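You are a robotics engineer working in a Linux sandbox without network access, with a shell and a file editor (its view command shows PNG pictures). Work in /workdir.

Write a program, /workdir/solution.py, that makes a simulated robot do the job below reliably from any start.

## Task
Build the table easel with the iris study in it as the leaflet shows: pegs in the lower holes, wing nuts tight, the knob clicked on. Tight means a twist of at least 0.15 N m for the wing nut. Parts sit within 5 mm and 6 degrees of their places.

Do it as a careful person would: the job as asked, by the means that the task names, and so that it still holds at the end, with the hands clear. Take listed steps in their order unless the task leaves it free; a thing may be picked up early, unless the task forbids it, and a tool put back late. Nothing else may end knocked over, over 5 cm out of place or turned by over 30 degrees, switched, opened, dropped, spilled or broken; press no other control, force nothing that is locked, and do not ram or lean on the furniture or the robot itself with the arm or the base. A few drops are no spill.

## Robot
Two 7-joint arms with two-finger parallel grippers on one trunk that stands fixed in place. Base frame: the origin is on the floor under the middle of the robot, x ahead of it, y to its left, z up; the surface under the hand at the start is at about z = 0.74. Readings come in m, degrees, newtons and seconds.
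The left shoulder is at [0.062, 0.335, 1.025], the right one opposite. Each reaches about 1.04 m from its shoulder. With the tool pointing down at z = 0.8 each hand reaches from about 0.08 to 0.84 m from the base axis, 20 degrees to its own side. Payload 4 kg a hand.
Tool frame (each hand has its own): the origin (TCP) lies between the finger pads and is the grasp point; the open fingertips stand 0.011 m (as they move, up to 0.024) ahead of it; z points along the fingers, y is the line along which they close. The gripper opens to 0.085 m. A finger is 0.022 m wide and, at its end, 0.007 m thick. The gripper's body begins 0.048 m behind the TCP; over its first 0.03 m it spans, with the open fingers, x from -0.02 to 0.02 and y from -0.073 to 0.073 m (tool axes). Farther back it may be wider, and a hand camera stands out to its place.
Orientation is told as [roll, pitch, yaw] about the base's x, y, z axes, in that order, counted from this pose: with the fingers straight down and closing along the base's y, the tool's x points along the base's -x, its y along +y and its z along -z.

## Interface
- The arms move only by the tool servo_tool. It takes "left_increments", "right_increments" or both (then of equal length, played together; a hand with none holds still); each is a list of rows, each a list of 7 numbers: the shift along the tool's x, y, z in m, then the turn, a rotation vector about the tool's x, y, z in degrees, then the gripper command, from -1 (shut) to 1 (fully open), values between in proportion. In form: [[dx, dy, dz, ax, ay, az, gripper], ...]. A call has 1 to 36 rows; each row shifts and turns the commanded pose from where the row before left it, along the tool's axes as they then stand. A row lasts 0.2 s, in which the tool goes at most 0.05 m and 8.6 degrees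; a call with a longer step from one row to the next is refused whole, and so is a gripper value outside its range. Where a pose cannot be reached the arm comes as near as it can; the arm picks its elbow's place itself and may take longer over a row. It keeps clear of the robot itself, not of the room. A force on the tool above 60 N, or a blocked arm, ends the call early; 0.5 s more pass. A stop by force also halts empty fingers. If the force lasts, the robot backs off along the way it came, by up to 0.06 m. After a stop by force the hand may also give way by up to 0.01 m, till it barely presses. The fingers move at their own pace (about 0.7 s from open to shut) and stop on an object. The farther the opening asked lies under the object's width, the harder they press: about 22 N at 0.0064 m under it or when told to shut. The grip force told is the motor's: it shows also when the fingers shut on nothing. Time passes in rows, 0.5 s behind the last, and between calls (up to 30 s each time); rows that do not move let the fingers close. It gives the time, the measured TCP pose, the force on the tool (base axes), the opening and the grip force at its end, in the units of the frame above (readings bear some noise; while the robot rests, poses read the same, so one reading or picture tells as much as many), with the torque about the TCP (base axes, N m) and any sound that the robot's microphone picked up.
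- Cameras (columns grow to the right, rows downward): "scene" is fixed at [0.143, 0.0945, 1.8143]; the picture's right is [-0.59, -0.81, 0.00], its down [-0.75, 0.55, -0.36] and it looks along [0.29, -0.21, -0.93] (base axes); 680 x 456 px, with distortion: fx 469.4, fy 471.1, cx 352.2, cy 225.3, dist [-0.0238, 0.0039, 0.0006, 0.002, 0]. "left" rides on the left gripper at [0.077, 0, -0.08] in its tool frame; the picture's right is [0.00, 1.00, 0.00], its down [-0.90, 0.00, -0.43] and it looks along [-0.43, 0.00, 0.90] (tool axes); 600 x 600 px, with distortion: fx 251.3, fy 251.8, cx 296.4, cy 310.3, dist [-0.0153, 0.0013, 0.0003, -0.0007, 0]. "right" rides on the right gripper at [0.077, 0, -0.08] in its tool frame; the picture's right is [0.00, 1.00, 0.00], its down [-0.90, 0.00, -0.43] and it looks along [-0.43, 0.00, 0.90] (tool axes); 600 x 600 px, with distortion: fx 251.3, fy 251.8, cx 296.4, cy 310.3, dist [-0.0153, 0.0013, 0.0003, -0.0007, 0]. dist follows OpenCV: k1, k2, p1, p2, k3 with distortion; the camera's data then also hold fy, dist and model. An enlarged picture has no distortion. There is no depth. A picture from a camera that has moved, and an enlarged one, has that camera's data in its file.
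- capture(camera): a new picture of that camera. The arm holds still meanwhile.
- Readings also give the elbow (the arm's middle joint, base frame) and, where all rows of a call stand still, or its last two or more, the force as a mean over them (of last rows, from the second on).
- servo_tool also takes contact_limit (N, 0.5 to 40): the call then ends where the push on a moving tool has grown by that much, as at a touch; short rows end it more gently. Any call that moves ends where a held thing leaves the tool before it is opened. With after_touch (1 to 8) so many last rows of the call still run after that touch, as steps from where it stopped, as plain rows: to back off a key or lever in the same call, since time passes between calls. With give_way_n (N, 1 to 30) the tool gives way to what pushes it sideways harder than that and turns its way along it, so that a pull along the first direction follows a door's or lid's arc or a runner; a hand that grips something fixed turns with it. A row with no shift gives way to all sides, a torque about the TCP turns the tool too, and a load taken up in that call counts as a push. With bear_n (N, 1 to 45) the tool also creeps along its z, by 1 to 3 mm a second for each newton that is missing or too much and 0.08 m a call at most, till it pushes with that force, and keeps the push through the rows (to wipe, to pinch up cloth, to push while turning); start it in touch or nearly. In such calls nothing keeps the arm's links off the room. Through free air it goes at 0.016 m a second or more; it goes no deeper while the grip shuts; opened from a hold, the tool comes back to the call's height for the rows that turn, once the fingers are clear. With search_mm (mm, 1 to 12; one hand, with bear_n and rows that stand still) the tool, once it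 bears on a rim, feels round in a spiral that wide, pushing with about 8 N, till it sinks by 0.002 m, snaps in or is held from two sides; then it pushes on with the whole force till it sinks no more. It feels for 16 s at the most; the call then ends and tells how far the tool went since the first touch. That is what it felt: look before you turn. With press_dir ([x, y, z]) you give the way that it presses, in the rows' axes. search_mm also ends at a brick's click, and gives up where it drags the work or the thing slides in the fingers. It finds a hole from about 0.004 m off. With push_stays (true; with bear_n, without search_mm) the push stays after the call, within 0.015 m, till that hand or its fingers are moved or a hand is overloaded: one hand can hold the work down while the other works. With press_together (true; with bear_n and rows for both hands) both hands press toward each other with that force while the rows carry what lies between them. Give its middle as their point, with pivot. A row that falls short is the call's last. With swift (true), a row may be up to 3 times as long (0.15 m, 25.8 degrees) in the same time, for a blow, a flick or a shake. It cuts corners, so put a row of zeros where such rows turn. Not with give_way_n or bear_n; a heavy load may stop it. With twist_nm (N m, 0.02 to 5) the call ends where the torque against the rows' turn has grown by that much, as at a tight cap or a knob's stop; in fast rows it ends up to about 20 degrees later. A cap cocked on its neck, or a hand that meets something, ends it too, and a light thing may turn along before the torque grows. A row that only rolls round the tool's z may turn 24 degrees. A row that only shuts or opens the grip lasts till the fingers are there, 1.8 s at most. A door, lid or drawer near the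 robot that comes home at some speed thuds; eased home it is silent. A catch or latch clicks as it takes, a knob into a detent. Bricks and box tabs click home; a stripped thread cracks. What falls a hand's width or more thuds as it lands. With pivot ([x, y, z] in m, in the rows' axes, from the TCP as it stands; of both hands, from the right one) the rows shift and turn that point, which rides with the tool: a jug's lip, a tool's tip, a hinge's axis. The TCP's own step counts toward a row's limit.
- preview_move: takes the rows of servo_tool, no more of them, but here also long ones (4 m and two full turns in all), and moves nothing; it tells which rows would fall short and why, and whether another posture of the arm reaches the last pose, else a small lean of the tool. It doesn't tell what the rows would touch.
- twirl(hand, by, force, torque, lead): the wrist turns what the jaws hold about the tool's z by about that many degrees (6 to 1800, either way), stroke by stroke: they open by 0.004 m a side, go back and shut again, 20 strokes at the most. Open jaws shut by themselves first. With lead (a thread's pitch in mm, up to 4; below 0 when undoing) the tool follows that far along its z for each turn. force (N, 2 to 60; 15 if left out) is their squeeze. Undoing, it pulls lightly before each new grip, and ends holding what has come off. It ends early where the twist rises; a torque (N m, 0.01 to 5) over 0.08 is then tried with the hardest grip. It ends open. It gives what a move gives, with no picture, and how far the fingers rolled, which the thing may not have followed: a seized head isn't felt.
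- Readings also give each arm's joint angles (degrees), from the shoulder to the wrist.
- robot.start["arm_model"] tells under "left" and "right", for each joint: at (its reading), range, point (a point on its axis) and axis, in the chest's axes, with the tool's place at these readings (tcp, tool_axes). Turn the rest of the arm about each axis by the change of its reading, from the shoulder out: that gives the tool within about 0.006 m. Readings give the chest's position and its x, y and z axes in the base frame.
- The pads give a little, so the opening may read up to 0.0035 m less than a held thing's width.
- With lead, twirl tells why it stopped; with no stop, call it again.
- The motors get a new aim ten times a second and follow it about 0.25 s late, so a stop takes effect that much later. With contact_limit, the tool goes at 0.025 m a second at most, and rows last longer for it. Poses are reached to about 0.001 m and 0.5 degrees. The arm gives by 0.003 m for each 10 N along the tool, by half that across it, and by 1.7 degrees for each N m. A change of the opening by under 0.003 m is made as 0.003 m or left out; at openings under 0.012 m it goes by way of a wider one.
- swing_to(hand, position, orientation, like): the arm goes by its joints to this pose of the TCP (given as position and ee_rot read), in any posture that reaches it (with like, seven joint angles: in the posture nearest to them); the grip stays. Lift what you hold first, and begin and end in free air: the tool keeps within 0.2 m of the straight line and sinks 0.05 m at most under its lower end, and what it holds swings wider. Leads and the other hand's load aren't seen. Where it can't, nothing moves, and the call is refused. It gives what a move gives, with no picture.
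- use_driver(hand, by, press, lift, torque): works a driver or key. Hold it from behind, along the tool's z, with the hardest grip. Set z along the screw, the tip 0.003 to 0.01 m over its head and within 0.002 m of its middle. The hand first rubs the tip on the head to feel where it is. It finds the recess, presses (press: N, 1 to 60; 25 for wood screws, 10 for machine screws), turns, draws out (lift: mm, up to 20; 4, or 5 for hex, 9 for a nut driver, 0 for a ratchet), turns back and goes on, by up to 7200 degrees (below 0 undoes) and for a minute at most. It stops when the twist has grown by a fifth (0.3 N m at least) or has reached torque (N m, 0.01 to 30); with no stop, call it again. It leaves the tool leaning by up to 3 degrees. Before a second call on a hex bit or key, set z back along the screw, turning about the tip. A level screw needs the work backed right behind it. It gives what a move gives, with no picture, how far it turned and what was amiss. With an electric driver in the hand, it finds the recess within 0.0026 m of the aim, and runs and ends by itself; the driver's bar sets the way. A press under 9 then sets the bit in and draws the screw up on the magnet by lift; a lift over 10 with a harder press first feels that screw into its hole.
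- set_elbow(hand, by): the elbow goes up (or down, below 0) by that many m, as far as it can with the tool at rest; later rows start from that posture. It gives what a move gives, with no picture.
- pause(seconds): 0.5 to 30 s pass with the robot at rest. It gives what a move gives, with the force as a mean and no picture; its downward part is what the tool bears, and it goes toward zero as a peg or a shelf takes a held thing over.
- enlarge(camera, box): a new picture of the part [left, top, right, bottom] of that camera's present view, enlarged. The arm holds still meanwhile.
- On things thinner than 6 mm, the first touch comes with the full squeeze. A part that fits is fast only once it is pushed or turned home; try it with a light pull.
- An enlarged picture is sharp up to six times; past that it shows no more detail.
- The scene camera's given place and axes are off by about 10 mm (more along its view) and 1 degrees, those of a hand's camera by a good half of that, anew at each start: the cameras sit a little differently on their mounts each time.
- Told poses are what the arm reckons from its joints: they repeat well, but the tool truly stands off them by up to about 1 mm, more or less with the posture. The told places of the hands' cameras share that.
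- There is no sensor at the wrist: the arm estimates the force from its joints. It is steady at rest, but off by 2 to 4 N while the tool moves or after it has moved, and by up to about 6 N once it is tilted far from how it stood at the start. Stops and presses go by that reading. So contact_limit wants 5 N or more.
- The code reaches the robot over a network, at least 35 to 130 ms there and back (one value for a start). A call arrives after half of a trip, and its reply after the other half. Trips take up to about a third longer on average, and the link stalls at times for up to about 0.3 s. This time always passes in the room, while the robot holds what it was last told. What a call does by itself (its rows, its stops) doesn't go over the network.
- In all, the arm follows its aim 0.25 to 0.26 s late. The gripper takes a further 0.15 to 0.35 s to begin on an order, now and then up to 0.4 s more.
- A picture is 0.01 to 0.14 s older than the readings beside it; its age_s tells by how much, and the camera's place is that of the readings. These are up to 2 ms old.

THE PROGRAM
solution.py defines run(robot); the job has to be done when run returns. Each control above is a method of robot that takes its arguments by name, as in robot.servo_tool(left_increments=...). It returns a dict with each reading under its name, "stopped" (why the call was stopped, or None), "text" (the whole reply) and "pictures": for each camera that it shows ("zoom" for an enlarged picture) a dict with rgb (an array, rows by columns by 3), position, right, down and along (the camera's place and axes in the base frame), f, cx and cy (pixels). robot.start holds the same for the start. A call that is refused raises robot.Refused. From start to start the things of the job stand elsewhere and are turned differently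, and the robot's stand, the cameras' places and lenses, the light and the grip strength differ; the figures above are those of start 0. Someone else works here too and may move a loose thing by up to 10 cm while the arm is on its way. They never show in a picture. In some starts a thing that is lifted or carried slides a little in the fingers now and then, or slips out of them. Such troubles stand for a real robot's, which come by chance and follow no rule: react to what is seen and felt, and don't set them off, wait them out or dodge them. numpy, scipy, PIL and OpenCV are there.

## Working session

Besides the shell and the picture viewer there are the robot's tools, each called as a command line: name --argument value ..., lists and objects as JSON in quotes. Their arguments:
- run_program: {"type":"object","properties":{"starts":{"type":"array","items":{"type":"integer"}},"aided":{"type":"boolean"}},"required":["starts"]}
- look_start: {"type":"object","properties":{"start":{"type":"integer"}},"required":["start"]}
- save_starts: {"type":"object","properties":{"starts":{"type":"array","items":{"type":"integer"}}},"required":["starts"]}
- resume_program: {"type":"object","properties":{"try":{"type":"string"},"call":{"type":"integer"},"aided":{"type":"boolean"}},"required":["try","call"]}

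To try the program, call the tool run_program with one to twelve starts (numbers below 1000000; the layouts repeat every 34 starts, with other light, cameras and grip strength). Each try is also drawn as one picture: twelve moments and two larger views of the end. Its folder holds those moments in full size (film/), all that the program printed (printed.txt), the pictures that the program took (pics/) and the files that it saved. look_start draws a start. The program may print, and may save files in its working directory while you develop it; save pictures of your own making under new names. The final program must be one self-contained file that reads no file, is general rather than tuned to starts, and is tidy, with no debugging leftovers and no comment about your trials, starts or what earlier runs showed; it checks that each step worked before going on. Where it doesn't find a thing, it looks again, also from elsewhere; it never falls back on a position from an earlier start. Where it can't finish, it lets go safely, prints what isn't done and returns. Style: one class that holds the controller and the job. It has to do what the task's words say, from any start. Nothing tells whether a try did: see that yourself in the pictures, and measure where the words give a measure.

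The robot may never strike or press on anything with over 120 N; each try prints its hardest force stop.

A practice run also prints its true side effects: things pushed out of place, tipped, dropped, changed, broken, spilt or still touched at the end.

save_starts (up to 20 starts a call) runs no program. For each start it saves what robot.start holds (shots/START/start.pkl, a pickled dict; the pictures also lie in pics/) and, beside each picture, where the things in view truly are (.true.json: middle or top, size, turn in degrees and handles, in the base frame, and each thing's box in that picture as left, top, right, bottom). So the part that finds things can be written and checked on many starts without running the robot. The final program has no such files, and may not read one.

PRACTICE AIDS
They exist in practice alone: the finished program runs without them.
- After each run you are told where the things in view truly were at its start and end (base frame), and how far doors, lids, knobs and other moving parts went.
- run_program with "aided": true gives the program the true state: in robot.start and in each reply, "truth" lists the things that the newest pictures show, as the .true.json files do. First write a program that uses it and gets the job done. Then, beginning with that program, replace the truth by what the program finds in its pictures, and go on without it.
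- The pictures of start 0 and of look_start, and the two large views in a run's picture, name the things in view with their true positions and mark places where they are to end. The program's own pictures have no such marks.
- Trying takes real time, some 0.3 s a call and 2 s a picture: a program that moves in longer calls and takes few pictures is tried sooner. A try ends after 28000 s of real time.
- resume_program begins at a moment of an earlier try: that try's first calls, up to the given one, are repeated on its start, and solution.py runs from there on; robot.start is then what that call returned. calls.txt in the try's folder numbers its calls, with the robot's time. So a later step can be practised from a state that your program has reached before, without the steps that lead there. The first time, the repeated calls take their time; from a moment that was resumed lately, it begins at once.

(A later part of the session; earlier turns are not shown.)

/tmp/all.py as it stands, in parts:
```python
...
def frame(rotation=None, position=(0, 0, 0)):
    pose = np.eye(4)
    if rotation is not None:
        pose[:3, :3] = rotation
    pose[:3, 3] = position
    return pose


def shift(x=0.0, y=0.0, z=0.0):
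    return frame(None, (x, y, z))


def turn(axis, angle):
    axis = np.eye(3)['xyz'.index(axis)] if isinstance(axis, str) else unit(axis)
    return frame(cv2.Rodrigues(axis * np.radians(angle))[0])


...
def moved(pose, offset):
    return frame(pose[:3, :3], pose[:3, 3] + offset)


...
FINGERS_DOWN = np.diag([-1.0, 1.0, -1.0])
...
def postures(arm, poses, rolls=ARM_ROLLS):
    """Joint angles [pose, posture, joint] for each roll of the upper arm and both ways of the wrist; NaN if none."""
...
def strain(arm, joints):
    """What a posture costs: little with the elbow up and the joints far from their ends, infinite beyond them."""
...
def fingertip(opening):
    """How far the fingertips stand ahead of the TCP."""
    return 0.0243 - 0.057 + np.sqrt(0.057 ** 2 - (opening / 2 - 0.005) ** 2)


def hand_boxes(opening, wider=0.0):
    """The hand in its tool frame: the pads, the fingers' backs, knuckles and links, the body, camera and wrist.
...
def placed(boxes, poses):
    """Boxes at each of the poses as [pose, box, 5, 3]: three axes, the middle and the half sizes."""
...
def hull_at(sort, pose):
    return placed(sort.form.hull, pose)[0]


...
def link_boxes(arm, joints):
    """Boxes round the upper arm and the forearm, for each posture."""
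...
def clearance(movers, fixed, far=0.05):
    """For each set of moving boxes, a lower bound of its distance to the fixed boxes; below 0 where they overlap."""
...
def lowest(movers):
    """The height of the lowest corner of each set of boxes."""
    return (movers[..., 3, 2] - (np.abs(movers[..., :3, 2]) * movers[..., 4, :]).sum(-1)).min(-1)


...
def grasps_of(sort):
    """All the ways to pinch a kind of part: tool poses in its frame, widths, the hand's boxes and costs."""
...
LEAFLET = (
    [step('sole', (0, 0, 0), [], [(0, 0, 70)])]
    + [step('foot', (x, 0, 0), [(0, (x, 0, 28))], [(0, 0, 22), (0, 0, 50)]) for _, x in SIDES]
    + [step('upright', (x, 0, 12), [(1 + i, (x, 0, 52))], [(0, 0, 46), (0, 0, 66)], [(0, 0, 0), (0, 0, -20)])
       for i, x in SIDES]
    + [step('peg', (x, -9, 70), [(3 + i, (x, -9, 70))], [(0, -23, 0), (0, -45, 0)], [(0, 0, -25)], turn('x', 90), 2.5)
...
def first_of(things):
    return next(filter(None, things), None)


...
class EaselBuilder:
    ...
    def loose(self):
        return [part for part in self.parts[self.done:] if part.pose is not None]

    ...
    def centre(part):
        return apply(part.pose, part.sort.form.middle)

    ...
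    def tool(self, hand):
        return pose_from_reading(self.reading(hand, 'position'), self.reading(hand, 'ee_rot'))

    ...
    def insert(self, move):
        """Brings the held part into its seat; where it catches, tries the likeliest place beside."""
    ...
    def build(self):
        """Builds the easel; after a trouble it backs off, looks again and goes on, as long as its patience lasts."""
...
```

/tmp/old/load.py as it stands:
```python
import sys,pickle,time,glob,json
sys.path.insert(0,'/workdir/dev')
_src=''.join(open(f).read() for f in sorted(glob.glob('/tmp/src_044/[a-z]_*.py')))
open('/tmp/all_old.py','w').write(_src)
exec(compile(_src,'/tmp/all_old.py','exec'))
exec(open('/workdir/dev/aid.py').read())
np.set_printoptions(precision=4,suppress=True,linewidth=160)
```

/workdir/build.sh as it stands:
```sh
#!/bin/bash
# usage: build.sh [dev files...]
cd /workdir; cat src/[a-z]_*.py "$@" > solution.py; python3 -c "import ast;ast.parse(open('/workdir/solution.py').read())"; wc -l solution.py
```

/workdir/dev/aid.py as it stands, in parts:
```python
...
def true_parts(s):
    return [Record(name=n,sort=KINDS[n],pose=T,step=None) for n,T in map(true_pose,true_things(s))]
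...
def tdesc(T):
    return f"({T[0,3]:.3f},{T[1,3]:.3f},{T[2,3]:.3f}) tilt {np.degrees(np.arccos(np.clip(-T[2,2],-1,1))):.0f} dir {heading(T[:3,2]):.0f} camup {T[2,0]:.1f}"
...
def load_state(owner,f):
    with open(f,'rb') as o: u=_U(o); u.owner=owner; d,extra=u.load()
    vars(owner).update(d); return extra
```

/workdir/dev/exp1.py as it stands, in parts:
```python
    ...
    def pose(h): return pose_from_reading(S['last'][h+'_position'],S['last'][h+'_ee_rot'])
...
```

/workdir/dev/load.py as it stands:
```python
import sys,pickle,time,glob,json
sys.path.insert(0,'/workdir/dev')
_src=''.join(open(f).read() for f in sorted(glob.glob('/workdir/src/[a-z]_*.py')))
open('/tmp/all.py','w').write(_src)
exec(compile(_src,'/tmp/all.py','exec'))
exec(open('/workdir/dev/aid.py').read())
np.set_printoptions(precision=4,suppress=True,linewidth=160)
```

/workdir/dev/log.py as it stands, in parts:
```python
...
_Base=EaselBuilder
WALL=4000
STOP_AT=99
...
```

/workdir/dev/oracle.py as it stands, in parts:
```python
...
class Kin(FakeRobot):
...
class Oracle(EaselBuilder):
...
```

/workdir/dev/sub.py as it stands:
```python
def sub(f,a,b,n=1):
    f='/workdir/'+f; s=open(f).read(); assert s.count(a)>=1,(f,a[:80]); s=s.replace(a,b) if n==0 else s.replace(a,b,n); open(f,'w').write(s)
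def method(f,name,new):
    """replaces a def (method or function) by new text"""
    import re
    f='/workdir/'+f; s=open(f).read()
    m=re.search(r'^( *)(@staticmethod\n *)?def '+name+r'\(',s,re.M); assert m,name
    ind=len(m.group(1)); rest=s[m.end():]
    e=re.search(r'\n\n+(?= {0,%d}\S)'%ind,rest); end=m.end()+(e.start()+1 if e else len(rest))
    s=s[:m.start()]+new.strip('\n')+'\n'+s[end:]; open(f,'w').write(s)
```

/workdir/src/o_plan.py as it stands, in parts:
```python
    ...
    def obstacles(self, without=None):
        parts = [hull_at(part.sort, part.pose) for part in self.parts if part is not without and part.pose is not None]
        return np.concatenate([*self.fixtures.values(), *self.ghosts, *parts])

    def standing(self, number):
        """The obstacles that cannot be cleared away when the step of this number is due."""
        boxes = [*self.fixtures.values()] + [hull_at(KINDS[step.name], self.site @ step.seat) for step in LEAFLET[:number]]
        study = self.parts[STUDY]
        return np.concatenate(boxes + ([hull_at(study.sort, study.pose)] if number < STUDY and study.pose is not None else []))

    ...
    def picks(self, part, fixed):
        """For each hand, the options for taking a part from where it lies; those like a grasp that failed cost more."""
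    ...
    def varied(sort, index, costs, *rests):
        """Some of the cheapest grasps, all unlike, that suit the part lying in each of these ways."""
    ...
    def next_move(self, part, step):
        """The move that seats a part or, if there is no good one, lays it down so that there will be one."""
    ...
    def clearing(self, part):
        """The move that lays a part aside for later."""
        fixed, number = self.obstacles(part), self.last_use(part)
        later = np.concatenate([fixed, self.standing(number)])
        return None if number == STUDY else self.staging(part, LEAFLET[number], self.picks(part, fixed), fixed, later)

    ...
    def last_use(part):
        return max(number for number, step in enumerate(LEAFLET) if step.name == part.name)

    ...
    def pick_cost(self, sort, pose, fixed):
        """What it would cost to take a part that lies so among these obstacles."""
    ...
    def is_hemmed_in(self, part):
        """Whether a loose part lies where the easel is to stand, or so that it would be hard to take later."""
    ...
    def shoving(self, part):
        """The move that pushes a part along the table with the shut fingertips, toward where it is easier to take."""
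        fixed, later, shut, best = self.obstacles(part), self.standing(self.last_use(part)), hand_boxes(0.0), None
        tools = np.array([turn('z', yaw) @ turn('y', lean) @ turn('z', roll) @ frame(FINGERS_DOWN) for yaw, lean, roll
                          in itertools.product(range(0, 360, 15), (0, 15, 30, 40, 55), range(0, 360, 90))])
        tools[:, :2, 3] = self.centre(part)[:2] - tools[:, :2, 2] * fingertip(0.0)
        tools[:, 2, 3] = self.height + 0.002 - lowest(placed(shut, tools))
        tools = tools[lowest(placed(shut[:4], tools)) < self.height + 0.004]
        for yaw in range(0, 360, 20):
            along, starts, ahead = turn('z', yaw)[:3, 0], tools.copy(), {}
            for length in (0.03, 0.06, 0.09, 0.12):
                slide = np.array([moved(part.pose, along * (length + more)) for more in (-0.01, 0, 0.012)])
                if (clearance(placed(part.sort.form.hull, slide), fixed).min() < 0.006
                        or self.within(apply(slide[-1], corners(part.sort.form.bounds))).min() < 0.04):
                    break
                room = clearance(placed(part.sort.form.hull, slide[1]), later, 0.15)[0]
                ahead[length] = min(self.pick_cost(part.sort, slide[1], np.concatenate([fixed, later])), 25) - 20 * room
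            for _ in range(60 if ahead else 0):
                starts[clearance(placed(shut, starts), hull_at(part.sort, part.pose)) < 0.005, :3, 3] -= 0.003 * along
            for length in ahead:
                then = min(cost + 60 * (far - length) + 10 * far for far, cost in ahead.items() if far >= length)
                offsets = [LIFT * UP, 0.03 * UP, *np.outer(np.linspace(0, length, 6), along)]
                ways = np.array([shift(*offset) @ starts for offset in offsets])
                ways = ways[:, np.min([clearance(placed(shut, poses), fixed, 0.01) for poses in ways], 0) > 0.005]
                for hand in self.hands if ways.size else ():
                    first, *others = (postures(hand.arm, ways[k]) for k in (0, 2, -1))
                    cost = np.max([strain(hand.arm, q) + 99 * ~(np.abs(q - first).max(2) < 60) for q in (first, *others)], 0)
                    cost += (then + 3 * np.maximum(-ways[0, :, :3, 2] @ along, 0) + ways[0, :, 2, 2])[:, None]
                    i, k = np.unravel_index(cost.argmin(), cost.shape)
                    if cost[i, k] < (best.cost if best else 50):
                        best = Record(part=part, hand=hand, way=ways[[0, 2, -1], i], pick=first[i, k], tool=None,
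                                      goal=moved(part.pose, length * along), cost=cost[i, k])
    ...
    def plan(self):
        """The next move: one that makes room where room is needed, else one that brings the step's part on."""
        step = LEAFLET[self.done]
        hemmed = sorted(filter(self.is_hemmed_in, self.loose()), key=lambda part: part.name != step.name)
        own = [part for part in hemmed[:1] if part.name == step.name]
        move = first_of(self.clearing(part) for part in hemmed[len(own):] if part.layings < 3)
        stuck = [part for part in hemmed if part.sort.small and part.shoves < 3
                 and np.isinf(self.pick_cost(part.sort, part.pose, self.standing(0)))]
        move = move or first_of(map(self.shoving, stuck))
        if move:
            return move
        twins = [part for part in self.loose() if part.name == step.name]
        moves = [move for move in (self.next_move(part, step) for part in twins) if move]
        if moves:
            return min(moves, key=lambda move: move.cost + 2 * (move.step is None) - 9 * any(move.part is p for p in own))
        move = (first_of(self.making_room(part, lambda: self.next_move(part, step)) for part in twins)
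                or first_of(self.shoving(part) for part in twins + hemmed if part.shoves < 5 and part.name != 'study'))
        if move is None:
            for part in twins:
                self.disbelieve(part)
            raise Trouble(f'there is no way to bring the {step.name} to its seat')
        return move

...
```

```bash
cd /workdir && export OMP_NUM_THREADS=1; cat > /tmp/d1.py <<'EOF'
exec(open('/workdir/dev/oracle.py').read().split("if __name__")[0])
b=Oracle(Kin(11)); load_state(b,'/tmp/st.pkl'); b.verbose=False
p=[q for q in b.loose() if q.name=='nut'][0]
T=[t.pose for t in true_parts(11) if t.name=='nut']; p.pose=max(T,key=lambda t:t[0,3]); print(p.pose.round(2), b.parts[13].pose.round(2))
fixed=b.standing(0); shut=hand_boxes(0.)
for leans,step in (((0,15,30,40,55),90),((0,10,20,30,40,50,60,70),30)):
  tools = np.array([turn('z', yaw) @ turn('y', lean) @ turn('z', roll) @ frame(FINGERS_DOWN) for yaw, lean, roll in itertools.product(range(0, 360, 15), leans, range(0, 360, step))])
  for y in np.arange(.26,.06,-.02):
    row=[]
    for x in np.arange(.74,.85,.02):
        t=tools.copy(); t[:,:2,3]=(x,y)-t[:,:2,2]*fingertip(0.); t[:,2,3]=0; t[:,2,3]=.742-lowest(placed(shut,t)); t=t[lowest(placed(shut[:4],t))<.744]
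        t=t[clearance(placed(shut,t),fixed,.01)>.005]; up=shift(z=.07)@t; k=clearance(placed(shut,up),fixed,.01)>.005; t,up=t[k],up[k]
        n=[int((np.maximum(strain(h.arm,postures(h.arm,t)),strain(h.arm,postures(h.arm,up))).min(1)<20).sum()) if len(t) else 0 for h in b.hands]
        q=moved(p.pose,np.r_[(x,y)-b.centre(p)[:2],0])
        row.append(f"{n[0]:3d}/{n[1]:3d} {min(b.pick_cost(p.sort,q,fixed),99):4.1f}")
    print(f'{y:.2f}',' | '.join(row))
EOF
python3 /tmp/d1.py
```

```text
[[ 0.31 -0.    0.95  0.78]
 [ 0.95  0.   -0.31  0.18]
 [ 0.    1.    0.    0.75]
 [ 0.    0.    0.    1.  ]] [[ 0.74  0.67  0.    0.7 ]
 [-0.67  0.74  0.    0.18]
 [ 0.    0.    1.    0.75]
 [ 0.    0.    0.    1.  ]]
0.26  79/  0  1.9 | 118/  0  0.3 |  51/  0  0.3 |  59/  0  0.4 |  52/  0  0.4 |  44/  0  0.8
0.24  22/  0 99.0 |  56/  0 99.0 |  34/  0  1.0 |  43/  0  0.4 |  45/  0  0.4 |  33/  0  1.1
0.22   7/  0 99.0 |  11/  0 99.0 |  21/  0 99.0 |  27/  0 99.0 |  27/  0  0.6 |  21/  0  2.0
0.20   0/  0 99.0 |   2/  0 99.0 |   8/  0 99.0 |  14/  0 99.0 |  18/  0 99.0 |  15/  0 99.0
0.18   0/  0 99.0 |   0/  0 99.0 |   2/  0 99.0 |   3/  0 99.0 |   7/  0 99.0 |   4/  0 99.0
0.16   0/  0 99.0 |   0/  0 99.0 |   3/  4 99.0 |   3/  3  4.7 |   1/  0 99.0 |   0/  0 99.0
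0.14   0/  0 99.0 |   2/  5 99.0 |  10/ 15  3.9 |   1/  5  3.8 |   0/  0 99.0 |   0/  0 99.0
0.12  20/ 31  3.6 |  21/ 31  3.6 |  13/ 23  3.6 |   5/ 17  3.7 |   1/  3 99.0 |   0/  0 99.0
0.10  48/ 57  3.6 |  35/ 41  3.6 |  18/ 30  3.6 |  15/ 27  3.6 |  19/ 23  3.8 |   2/ 11  4.6
0.08  56/ 75  3.6 |  39/ 52  1.7 |  36/ 45  0.3 |  36/ 40  0.4 |  29/ 36  3.8 |  22/ 34  4.1
0.26 298/  0  1.9 | 426/  0  0.3 | 241/  0  0.3 | 236/  0  0.4 | 216/  0  0.4 | 149/  0  0.8
0.24  84/  0 99.0 | 201/  0 99.0 | 169/  0  1.0 | 176/  0  0.4 | 161/  0  0.4 | 110/  0  1.1
0.22  22/  0 99.0 |  45/  0 99.0 |  92/  0 99.0 | 113/  0 99.0 | 105/  0  0.6 |  73/  0  2.0
0.20   0/  0 99.0 |  11/  0 99.0 |  31/  0 99.0 |  48/  0 99.0 |  58/  0 99.0 |  48/  0 99.0
0.18   0/  0 99.0 |   0/  0 99.0 |  10/  0 99.0 |  15/  0 99.0 |  25/  0 99.0 |  12/  0 99.0
0.16   0/  0 99.0 |   0/  0 99.0 |   5/  6 99.0 |   3/  4  4.7 |   2/  0 99.0 |   0/  0 99.0
0.14   0/  0 99.0 |   8/ 20 99.0 |  14/ 24  3.9 |   1/ 13  3.8 |   0/  0 99.0 |   0/  0 99.0
0.12  59/ 97  3.6 |  46/ 73  3.6 |  22/ 48  3.6 |  22/ 53  3.7 |   4/ 10 99.0 |   0/  0 99.0
0.10 130/167  3.6 | 101/125  3.6 |  63/ 95  3.6 |  56/ 86  3.6 |  62/ 77  3.8 |  22/ 49  4.6
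0.08 220/248  3.6 | 149/204  1.7 | 137/171  0.3 | 110/129  0.4 | 100/118  3.8 |  89/105  4.1
```

```bash
cd /workdir && export OMP_NUM_THREADS=1; cat > /tmp/ed8.py <<'EOF'
import sys; sys.path.insert(0,'/workdir/dev')
from sub import *
O='src/o_plan.py'
sub(O,"(0, 15, 30, 40, 55), range(0, 360, 90))","(0, 15, 25, 35, 45, 60), range(0, 360, 45))")
sub(O,"for length in (0.03, 0.06, 0.09, 0.12):","for length in (0.025, 0.04, 0.06, 0.09, 0.12):")
sub(O,"for poses in ways], 0) > 0.005]","for poses in ways], 0) > 0.003]")
sub(O,"""            for _ in range(60 if ahead else 0):
                starts[clearance(placed(shut, starts), hull_at(part.sort, part.pose)) < 0.005, :3, 3] -= 0.003 * along
""","""            near = np.arange(len(starts))
            for _ in range(60 if ahead else 0):
                near = near[clearance(placed(shut, starts[near]), hull_at(part.sort, part.pose), 0.006) < 0.005]
                starts[near, :3, 3] -= 0.003 * along
            starts = starts[clearance(placed(shut, starts), fixed, 0.004) > 0.003]
""")
sub(O,"            for length in ahead:\n","            for length in ahead if len(starts) else ():\n")
sub(O,"placed(shut, poses), fixed, 0.01) for","placed(shut, poses), fixed, 0.004) for")
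EOF
python3 /tmp/ed8.py; ./build.sh dev/aid.py dev/log.py;  DUMP=1 python3 dev/oracle.py 11 v | grep "nut\|==" | cut -c1-200
```

```text
2997 solution.py
   t=28 nut left stage 6.01 (0.545,-0.067,0.762) tilt 60 dir -14 camup 0.9 | (0.373,0.052,0.766) tilt 30 dir 150 camup -0.5 cpu 17.9
   shove nut left 23.76154162159507 (0.787,0.212,0.767) tilt 25 dir -75 camup 0.0 (0.782,0.188,0.767) tilt 25 dir -75 camup 0.0 cpu 24.2
   t=507 nut left seat 0.98 (0.360,0.060,0.767) tilt 0 dir 0 camup 0.0 | (0.595,0.061,0.975) tilt 0 dir 0 camup 0.0 cpu 50.6
== 11 NO WAY nut [0.7797 0.1484 0.7465] foot>:l1.3 nut>:l6.0 knob>:r2.5 nut~:l23.8 sole:l0.7 foot:r1.4 foot:l2.4 upright>:r2.7 upright:l2.7 upright>:l2.7 upright:r1.5 peg:l3.6 peg:l3.8 trough:l0.6* le
```

```bash
cd /workdir && export OMP_NUM_THREADS=1; cat > /tmp/ed8.py <<'EOF'
import sys; sys.path.insert(0,'/workdir/dev')
from sub import *
O='src/o_plan.py'
sub(O,"fixed, later, shut, best = self.obstacles(part), self.standing(self.last_use(part)), hand_boxes(0.0), None","fixed, standing, shut, best = self.obstacles(part), self.standing(self.done), hand_boxes(0.0), None")
sub(O,"""                room = clearance(placed(part.sort.form.hull, slide[1]), later, 0.15)[0]
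                ahead[length] = min(self.pick_cost(part.sort, slide[1], np.concatenate([fixed, later])), 25) - 20 * room
""","""                room = clearance(placed(part.sort.form.hull, slide[1]), standing, 0.15)[0]
                costs = [self.pick_cost(part.sort, slide[1], boxes) for boxes in (fixed, standing)]
                ahead[length] = min(costs[0], costs[1] + 4, 25) - 30 * room
""")
sub(O,"""        stuck = [part for part in hemmed if part.sort.small and part.shoves < 3
                 and np.isinf(self.pick_cost(part.sort, part.pose, self.standing(0)))]
        move = move or first_of(map(self.shoving, stuck))
""","""        stuck = [part for part in hemmed if part.sort.small and part.shoves < 4
                 and np.isinf(self.pick_cost(part.sort, part.pose, self.standing(self.done)))]
        move = move or first_of(map(self.shoving, stuck))
""")
EOF
python3 /tmp/ed8.py; ./build.sh dev/aid.py dev/log.py;  DUMP=1 python3 dev/oracle.py 11 v | grep "nut\|==" | cut -c1-200
```

```text
2998 solution.py
   t=28 nut left stage 6.01 (0.545,-0.067,0.762) tilt 60 dir -14 camup 0.9 | (0.373,0.052,0.766) tilt 30 dir 150 camup -0.5 cpu 17.4
   shove nut left 6.655574869971793 (0.776,0.213,0.766) tilt 35 dir -75 camup 0.0 (0.783,0.174,0.766) tilt 35 dir -75 camup 0.0 cpu 23.6
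   t=511 nut left seat 0.98 (0.360,0.060,0.767) tilt 0 dir 0 camup 0.0 | (0.595,0.061,0.975) tilt 0 dir 0 camup 0.0 cpu 31.8
== 11 NO WAY nut [0.7909 0.1336 0.7465] foot>:l1.3 nut>:l6.0 knob>:r2.5 nut~:l6.7 sole:l0.7 foot:r1.4 foot:l2.4 upright>:r2.7 upright:l2.7 upright>:l2.7 upright:r1.5 peg:l3.6 peg:l3.8 trough:l0.6* led
```

```bash
cd /workdir && export OMP_NUM_THREADS=1; cat > /tmp/d1.py <<'EOF'
exec(open('/workdir/dev/oracle.py').read().split("if __name__")[0])
class O2(Oracle):
    def plan(s):
        p=[q for q in s.loose() if q.name=='nut' and q.shoves]
        if p:
            p=p[0]; g=grasps_of(p.sort)
            print(s.done,'hemmed',s.is_hemmed_in(p),[round(s.pick_cost(p.sort,p.pose,f),1) for f in (s.obstacles(p),s.standing(s.done),s.standing(11))],'clearing',bool(s.clearing(p)),[(q.name,s.centre(q)[:2].round(2).tolist()) for q in s.loose() if q is not p and np.linalg.norm(s.centre(q)-s.centre(p))<.25])
            if s.done>2: raise SystemExit
        return super().plan()
s=O2(Kin(11)); s.n=11; s.t0=time.time(); s.log=[]; s.verbose=False; s.build()
EOF
python3 /tmp/d1.py
```

```text
0 hemmed False [inf, np.float64(3.6), np.float64(3.6)] clearing False [('sole', [0.7, 0.01]), ('foot', [0.8, 0.04]), ('upright', [0.6, 0.22]), ('study', [0.7, 0.18])]
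1 hemmed False [inf, np.float64(3.6), np.float64(3.6)] clearing False [('foot', [0.8, 0.04]), ('upright', [0.6, 0.22]), ('study', [0.7, 0.18])]
2 hemmed False [inf, np.float64(3.6), np.float64(3.6)] clearing False [('foot', [0.8, 0.04]), ('upright', [0.6, 0.22]), ('study', [0.7, 0.18])]
3 hemmed False [inf, np.float64(3.6), np.float64(3.6)] clearing False [('upright', [0.6, 0.22]), ('study', [0.7, 0.18])]
```

```bash
cd /workdir && export OMP_NUM_THREADS=1; cat > /tmp/d1.py <<'EOF'
exec(open('/workdir/dev/oracle.py').read().split("if __name__")[0])
b=Oracle(Kin(11)); load_state(b,'/tmp/st.pkl'); b.verbose=False
p=[q for q in b.loose() if q.name=='nut'][0]; print(p.pose.round(3), p.shoves,p.layings)
fixed=b.obstacles(p); picks=b.picks(p,fixed); g=grasps_of(p.sort)
for k in picks:
    print(k.hand.name,[(int(i),round(g.width[i]*1e3),round(g.cost[i],1),round(c,1)) for i,c in zip(k.index,k.cost[:,0])])
    for rest,lean in p.sort.layings: print('   ',b.varied(p.sort,k.index,k.cost[:,0],rest@lean))
    for q in k.joints:
        L=link_boxes(k.hand.arm,np.nan_to_num(q))[:,1:]; print(clearance(L,fixed).round(3),(lowest(L)-.74).round(3))
    for i in k.index: print(tdesc(p.pose@g.tool[i]))
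print(b.next_move(p,LEAFLET[11]))
EOF
python3 /tmp/d1.py
```

```text
[[ 0.309 -0.     0.951  0.782]
 [ 0.951  0.    -0.309  0.136]
 [ 0.     1.     0.     0.746]
 [ 0.     0.     0.     1.   ]] 1 0
left []
    []
    []
    []
    []
right []
    []
    []
    []
    []
None
```

```bash
cd /workdir && export OMP_NUM_THREADS=1; cat > /tmp/d1.py <<'EOF'
exec(open('/workdir/dev/oracle.py').read().split("if __name__")[0])
b=Oracle(Kin(11)); load_state(b,'/tmp/st.pkl'); b.verbose=False
p=[q for q in b.loose() if q.name=='nut'][0]; g=grasps_of(p.sort)
print([(q.name,b.centre(q).round(2)) for q in b.loose()], b.ghosts, b.fixtures.keys(),b.site)
for fixed in (b.standing(11),b.standing(0)):
  picks=b.picks(p,fixed)
  for k in picks:
    print(k.hand.name,[(int(i),round(g.width[i]*1e3),round(g.cost[i],1),round(c,1)) for i,c in zip(k.index,k.cost[:,0])])
    for i,q in zip(k.index,k.joints):
        L=link_boxes(k.hand.arm,np.nan_to_num(q))[:,1:]; print(clearance(L,fixed).round(3),(lowest(L)-.74).round(3),tdesc(p.pose@g.tool[i]),[(q.name,clearance(placed(g.boxes[i],p.pose@g.tool[i]),hull_at(q.sort,q.pose)).round(4)) for q in b.parts if q is not p and clearance(placed(g.boxes[i],p.pose@g.tool[i]),hull_at(q.sort,q.pose))<.01])
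EOF
python3 /tmp/d1.py
```

```text
[('nut', array([0.79, 0.13, 0.75])), ('mast', array([0.51, 0.2 , 0.75])), ('study', array([0.7 , 0.18, 0.82])), ('clamp', array([0.43, 0.04, 0.75])), ('knob', array([ 0.56, -0.14,  0.75]))] [array([[[ 0.309 ,  0.9511,  0.    ],
        [-0.    ,  0.    ,  1.    ],
        [ 0.9511, -0.309 ,  0.    ],
        [ 0.7868,  0.1349,  0.7465],
        [ 0.0065,  0.0065,  0.0046]],

       [[ 0.309 ,  0.9511,  0.    ],
        [-0.    ,  0.    ,  1.    ],
        [ 0.9511, -0.309 ,  0.    ],
        [ 0.7866,  0.1249,  0.7465],
        [ 0.0032,  0.0013,  0.0045]],

       [[ 0.309 ,  0.9511,  0.    ],
        [-0.    ,  0.    ,  1.    ],
        [ 0.9511, -0.309 ,  0.    ],
        [ 0.791 ,  0.1193,  0.7465],
        [ 0.0033,  0.0013,  0.0044]],

       [[ 0.309 ,  0.9511,  0.    ],
        [-0.    ,  0.    ,  1.    ],
        [ 0.9511, -0.309 ,  0.    ],
        [ 0.7926,  0.1432,  0.7465],
        [ 0.0032,  0.0013,  0.0045]],

       [[ 0.309 ,  0.9511,  0.    ],
        [-0.    ,  0.    ,  1.    ],
        [ 0.9511, -0.309 ,  0.    ],
        [ 0.7994,  0.1451,  0.7465],
        [ 0.0033,  0.0013,  0.0044]]])] dict_keys(['robot', 'leaflet', 'wall', 'rack']) [[-0.5    0.866  0.     0.56 ]
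 [-0.866 -0.5    0.    -0.   ]
 [ 0.     0.     1.     0.74 ]
 [ 0.     0.     0.     1.   ]]
left []
right [(52, 9, np.float64(3.5), np.float64(0.1)), (53, 9, np.float64(3.5), np.float64(0.1)), (55, 9, np.float64(3.5), np.float64(0.3))]
[0.05 0.05 0.05 0.05 0.05 0.05 0.05 0.05] [0.252 0.252 0.253 0.254 0.256 0.252 0.252 0.254] (0.784,0.126,0.768) tilt 45 dir 72 camup -0.7 []
[0.05 0.05 0.05 0.05 0.05 0.05 0.05 0.05] [0.252 0.252 0.253 0.254 0.256 0.252 0.252 0.254] (0.784,0.126,0.768) tilt 45 dir 72 camup 0.7 []
[0.05 0.05 0.05 0.05 0.05 0.05 0.05 0.05] [0.179 0.179 0.18  0.181 0.179 0.183 0.179 0.18 ] (0.783,0.122,0.766) tilt 60 dir 72 camup 0.9 []
left []
right [(52, 9, np.float64(3.5), np.float64(0.1)), (53, 9, np.float64(3.5), np.float64(0.1)), (55, 9, np.float64(3.5), np.float64(0.3))]
[0.05 0.05 0.05 0.05 0.05 0.05 0.05 0.05] [0.252 0.252 0.253 0.254 0.256 0.252 0.252 0.254] (0.784,0.126,0.768) tilt 45 dir 72 camup -0.7 []
[0.05 0.05 0.05 0.05 0.05 0.05 0.05 0.05] [0.252 0.252 0.253 0.254 0.256 0.252 0.252 0.254] (0.784,0.126,0.768) tilt 45 dir 72 camup 0.7 []
[0.05 0.05 0.05 0.05 0.05 0.05 0.05 0.05] [0.179 0.179 0.18  0.181 0.179 0.183 0.179 0.18 ] (0.783,0.122,0.766) tilt 60 dir 72 camup 0.9 []
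```

```bash
cd /workdir && sed -i 's/^WALL=4000/WALL=4500/' dev/log.py && ./build.sh dev/aid.py dev/log.py && rm -rf runs/0[0-3]*/pics runs/0[0-3]*/film; (setsid nohup dev/mon.sh >/dev/null 2>&1 &)
```

```text
3000 solution.py
```

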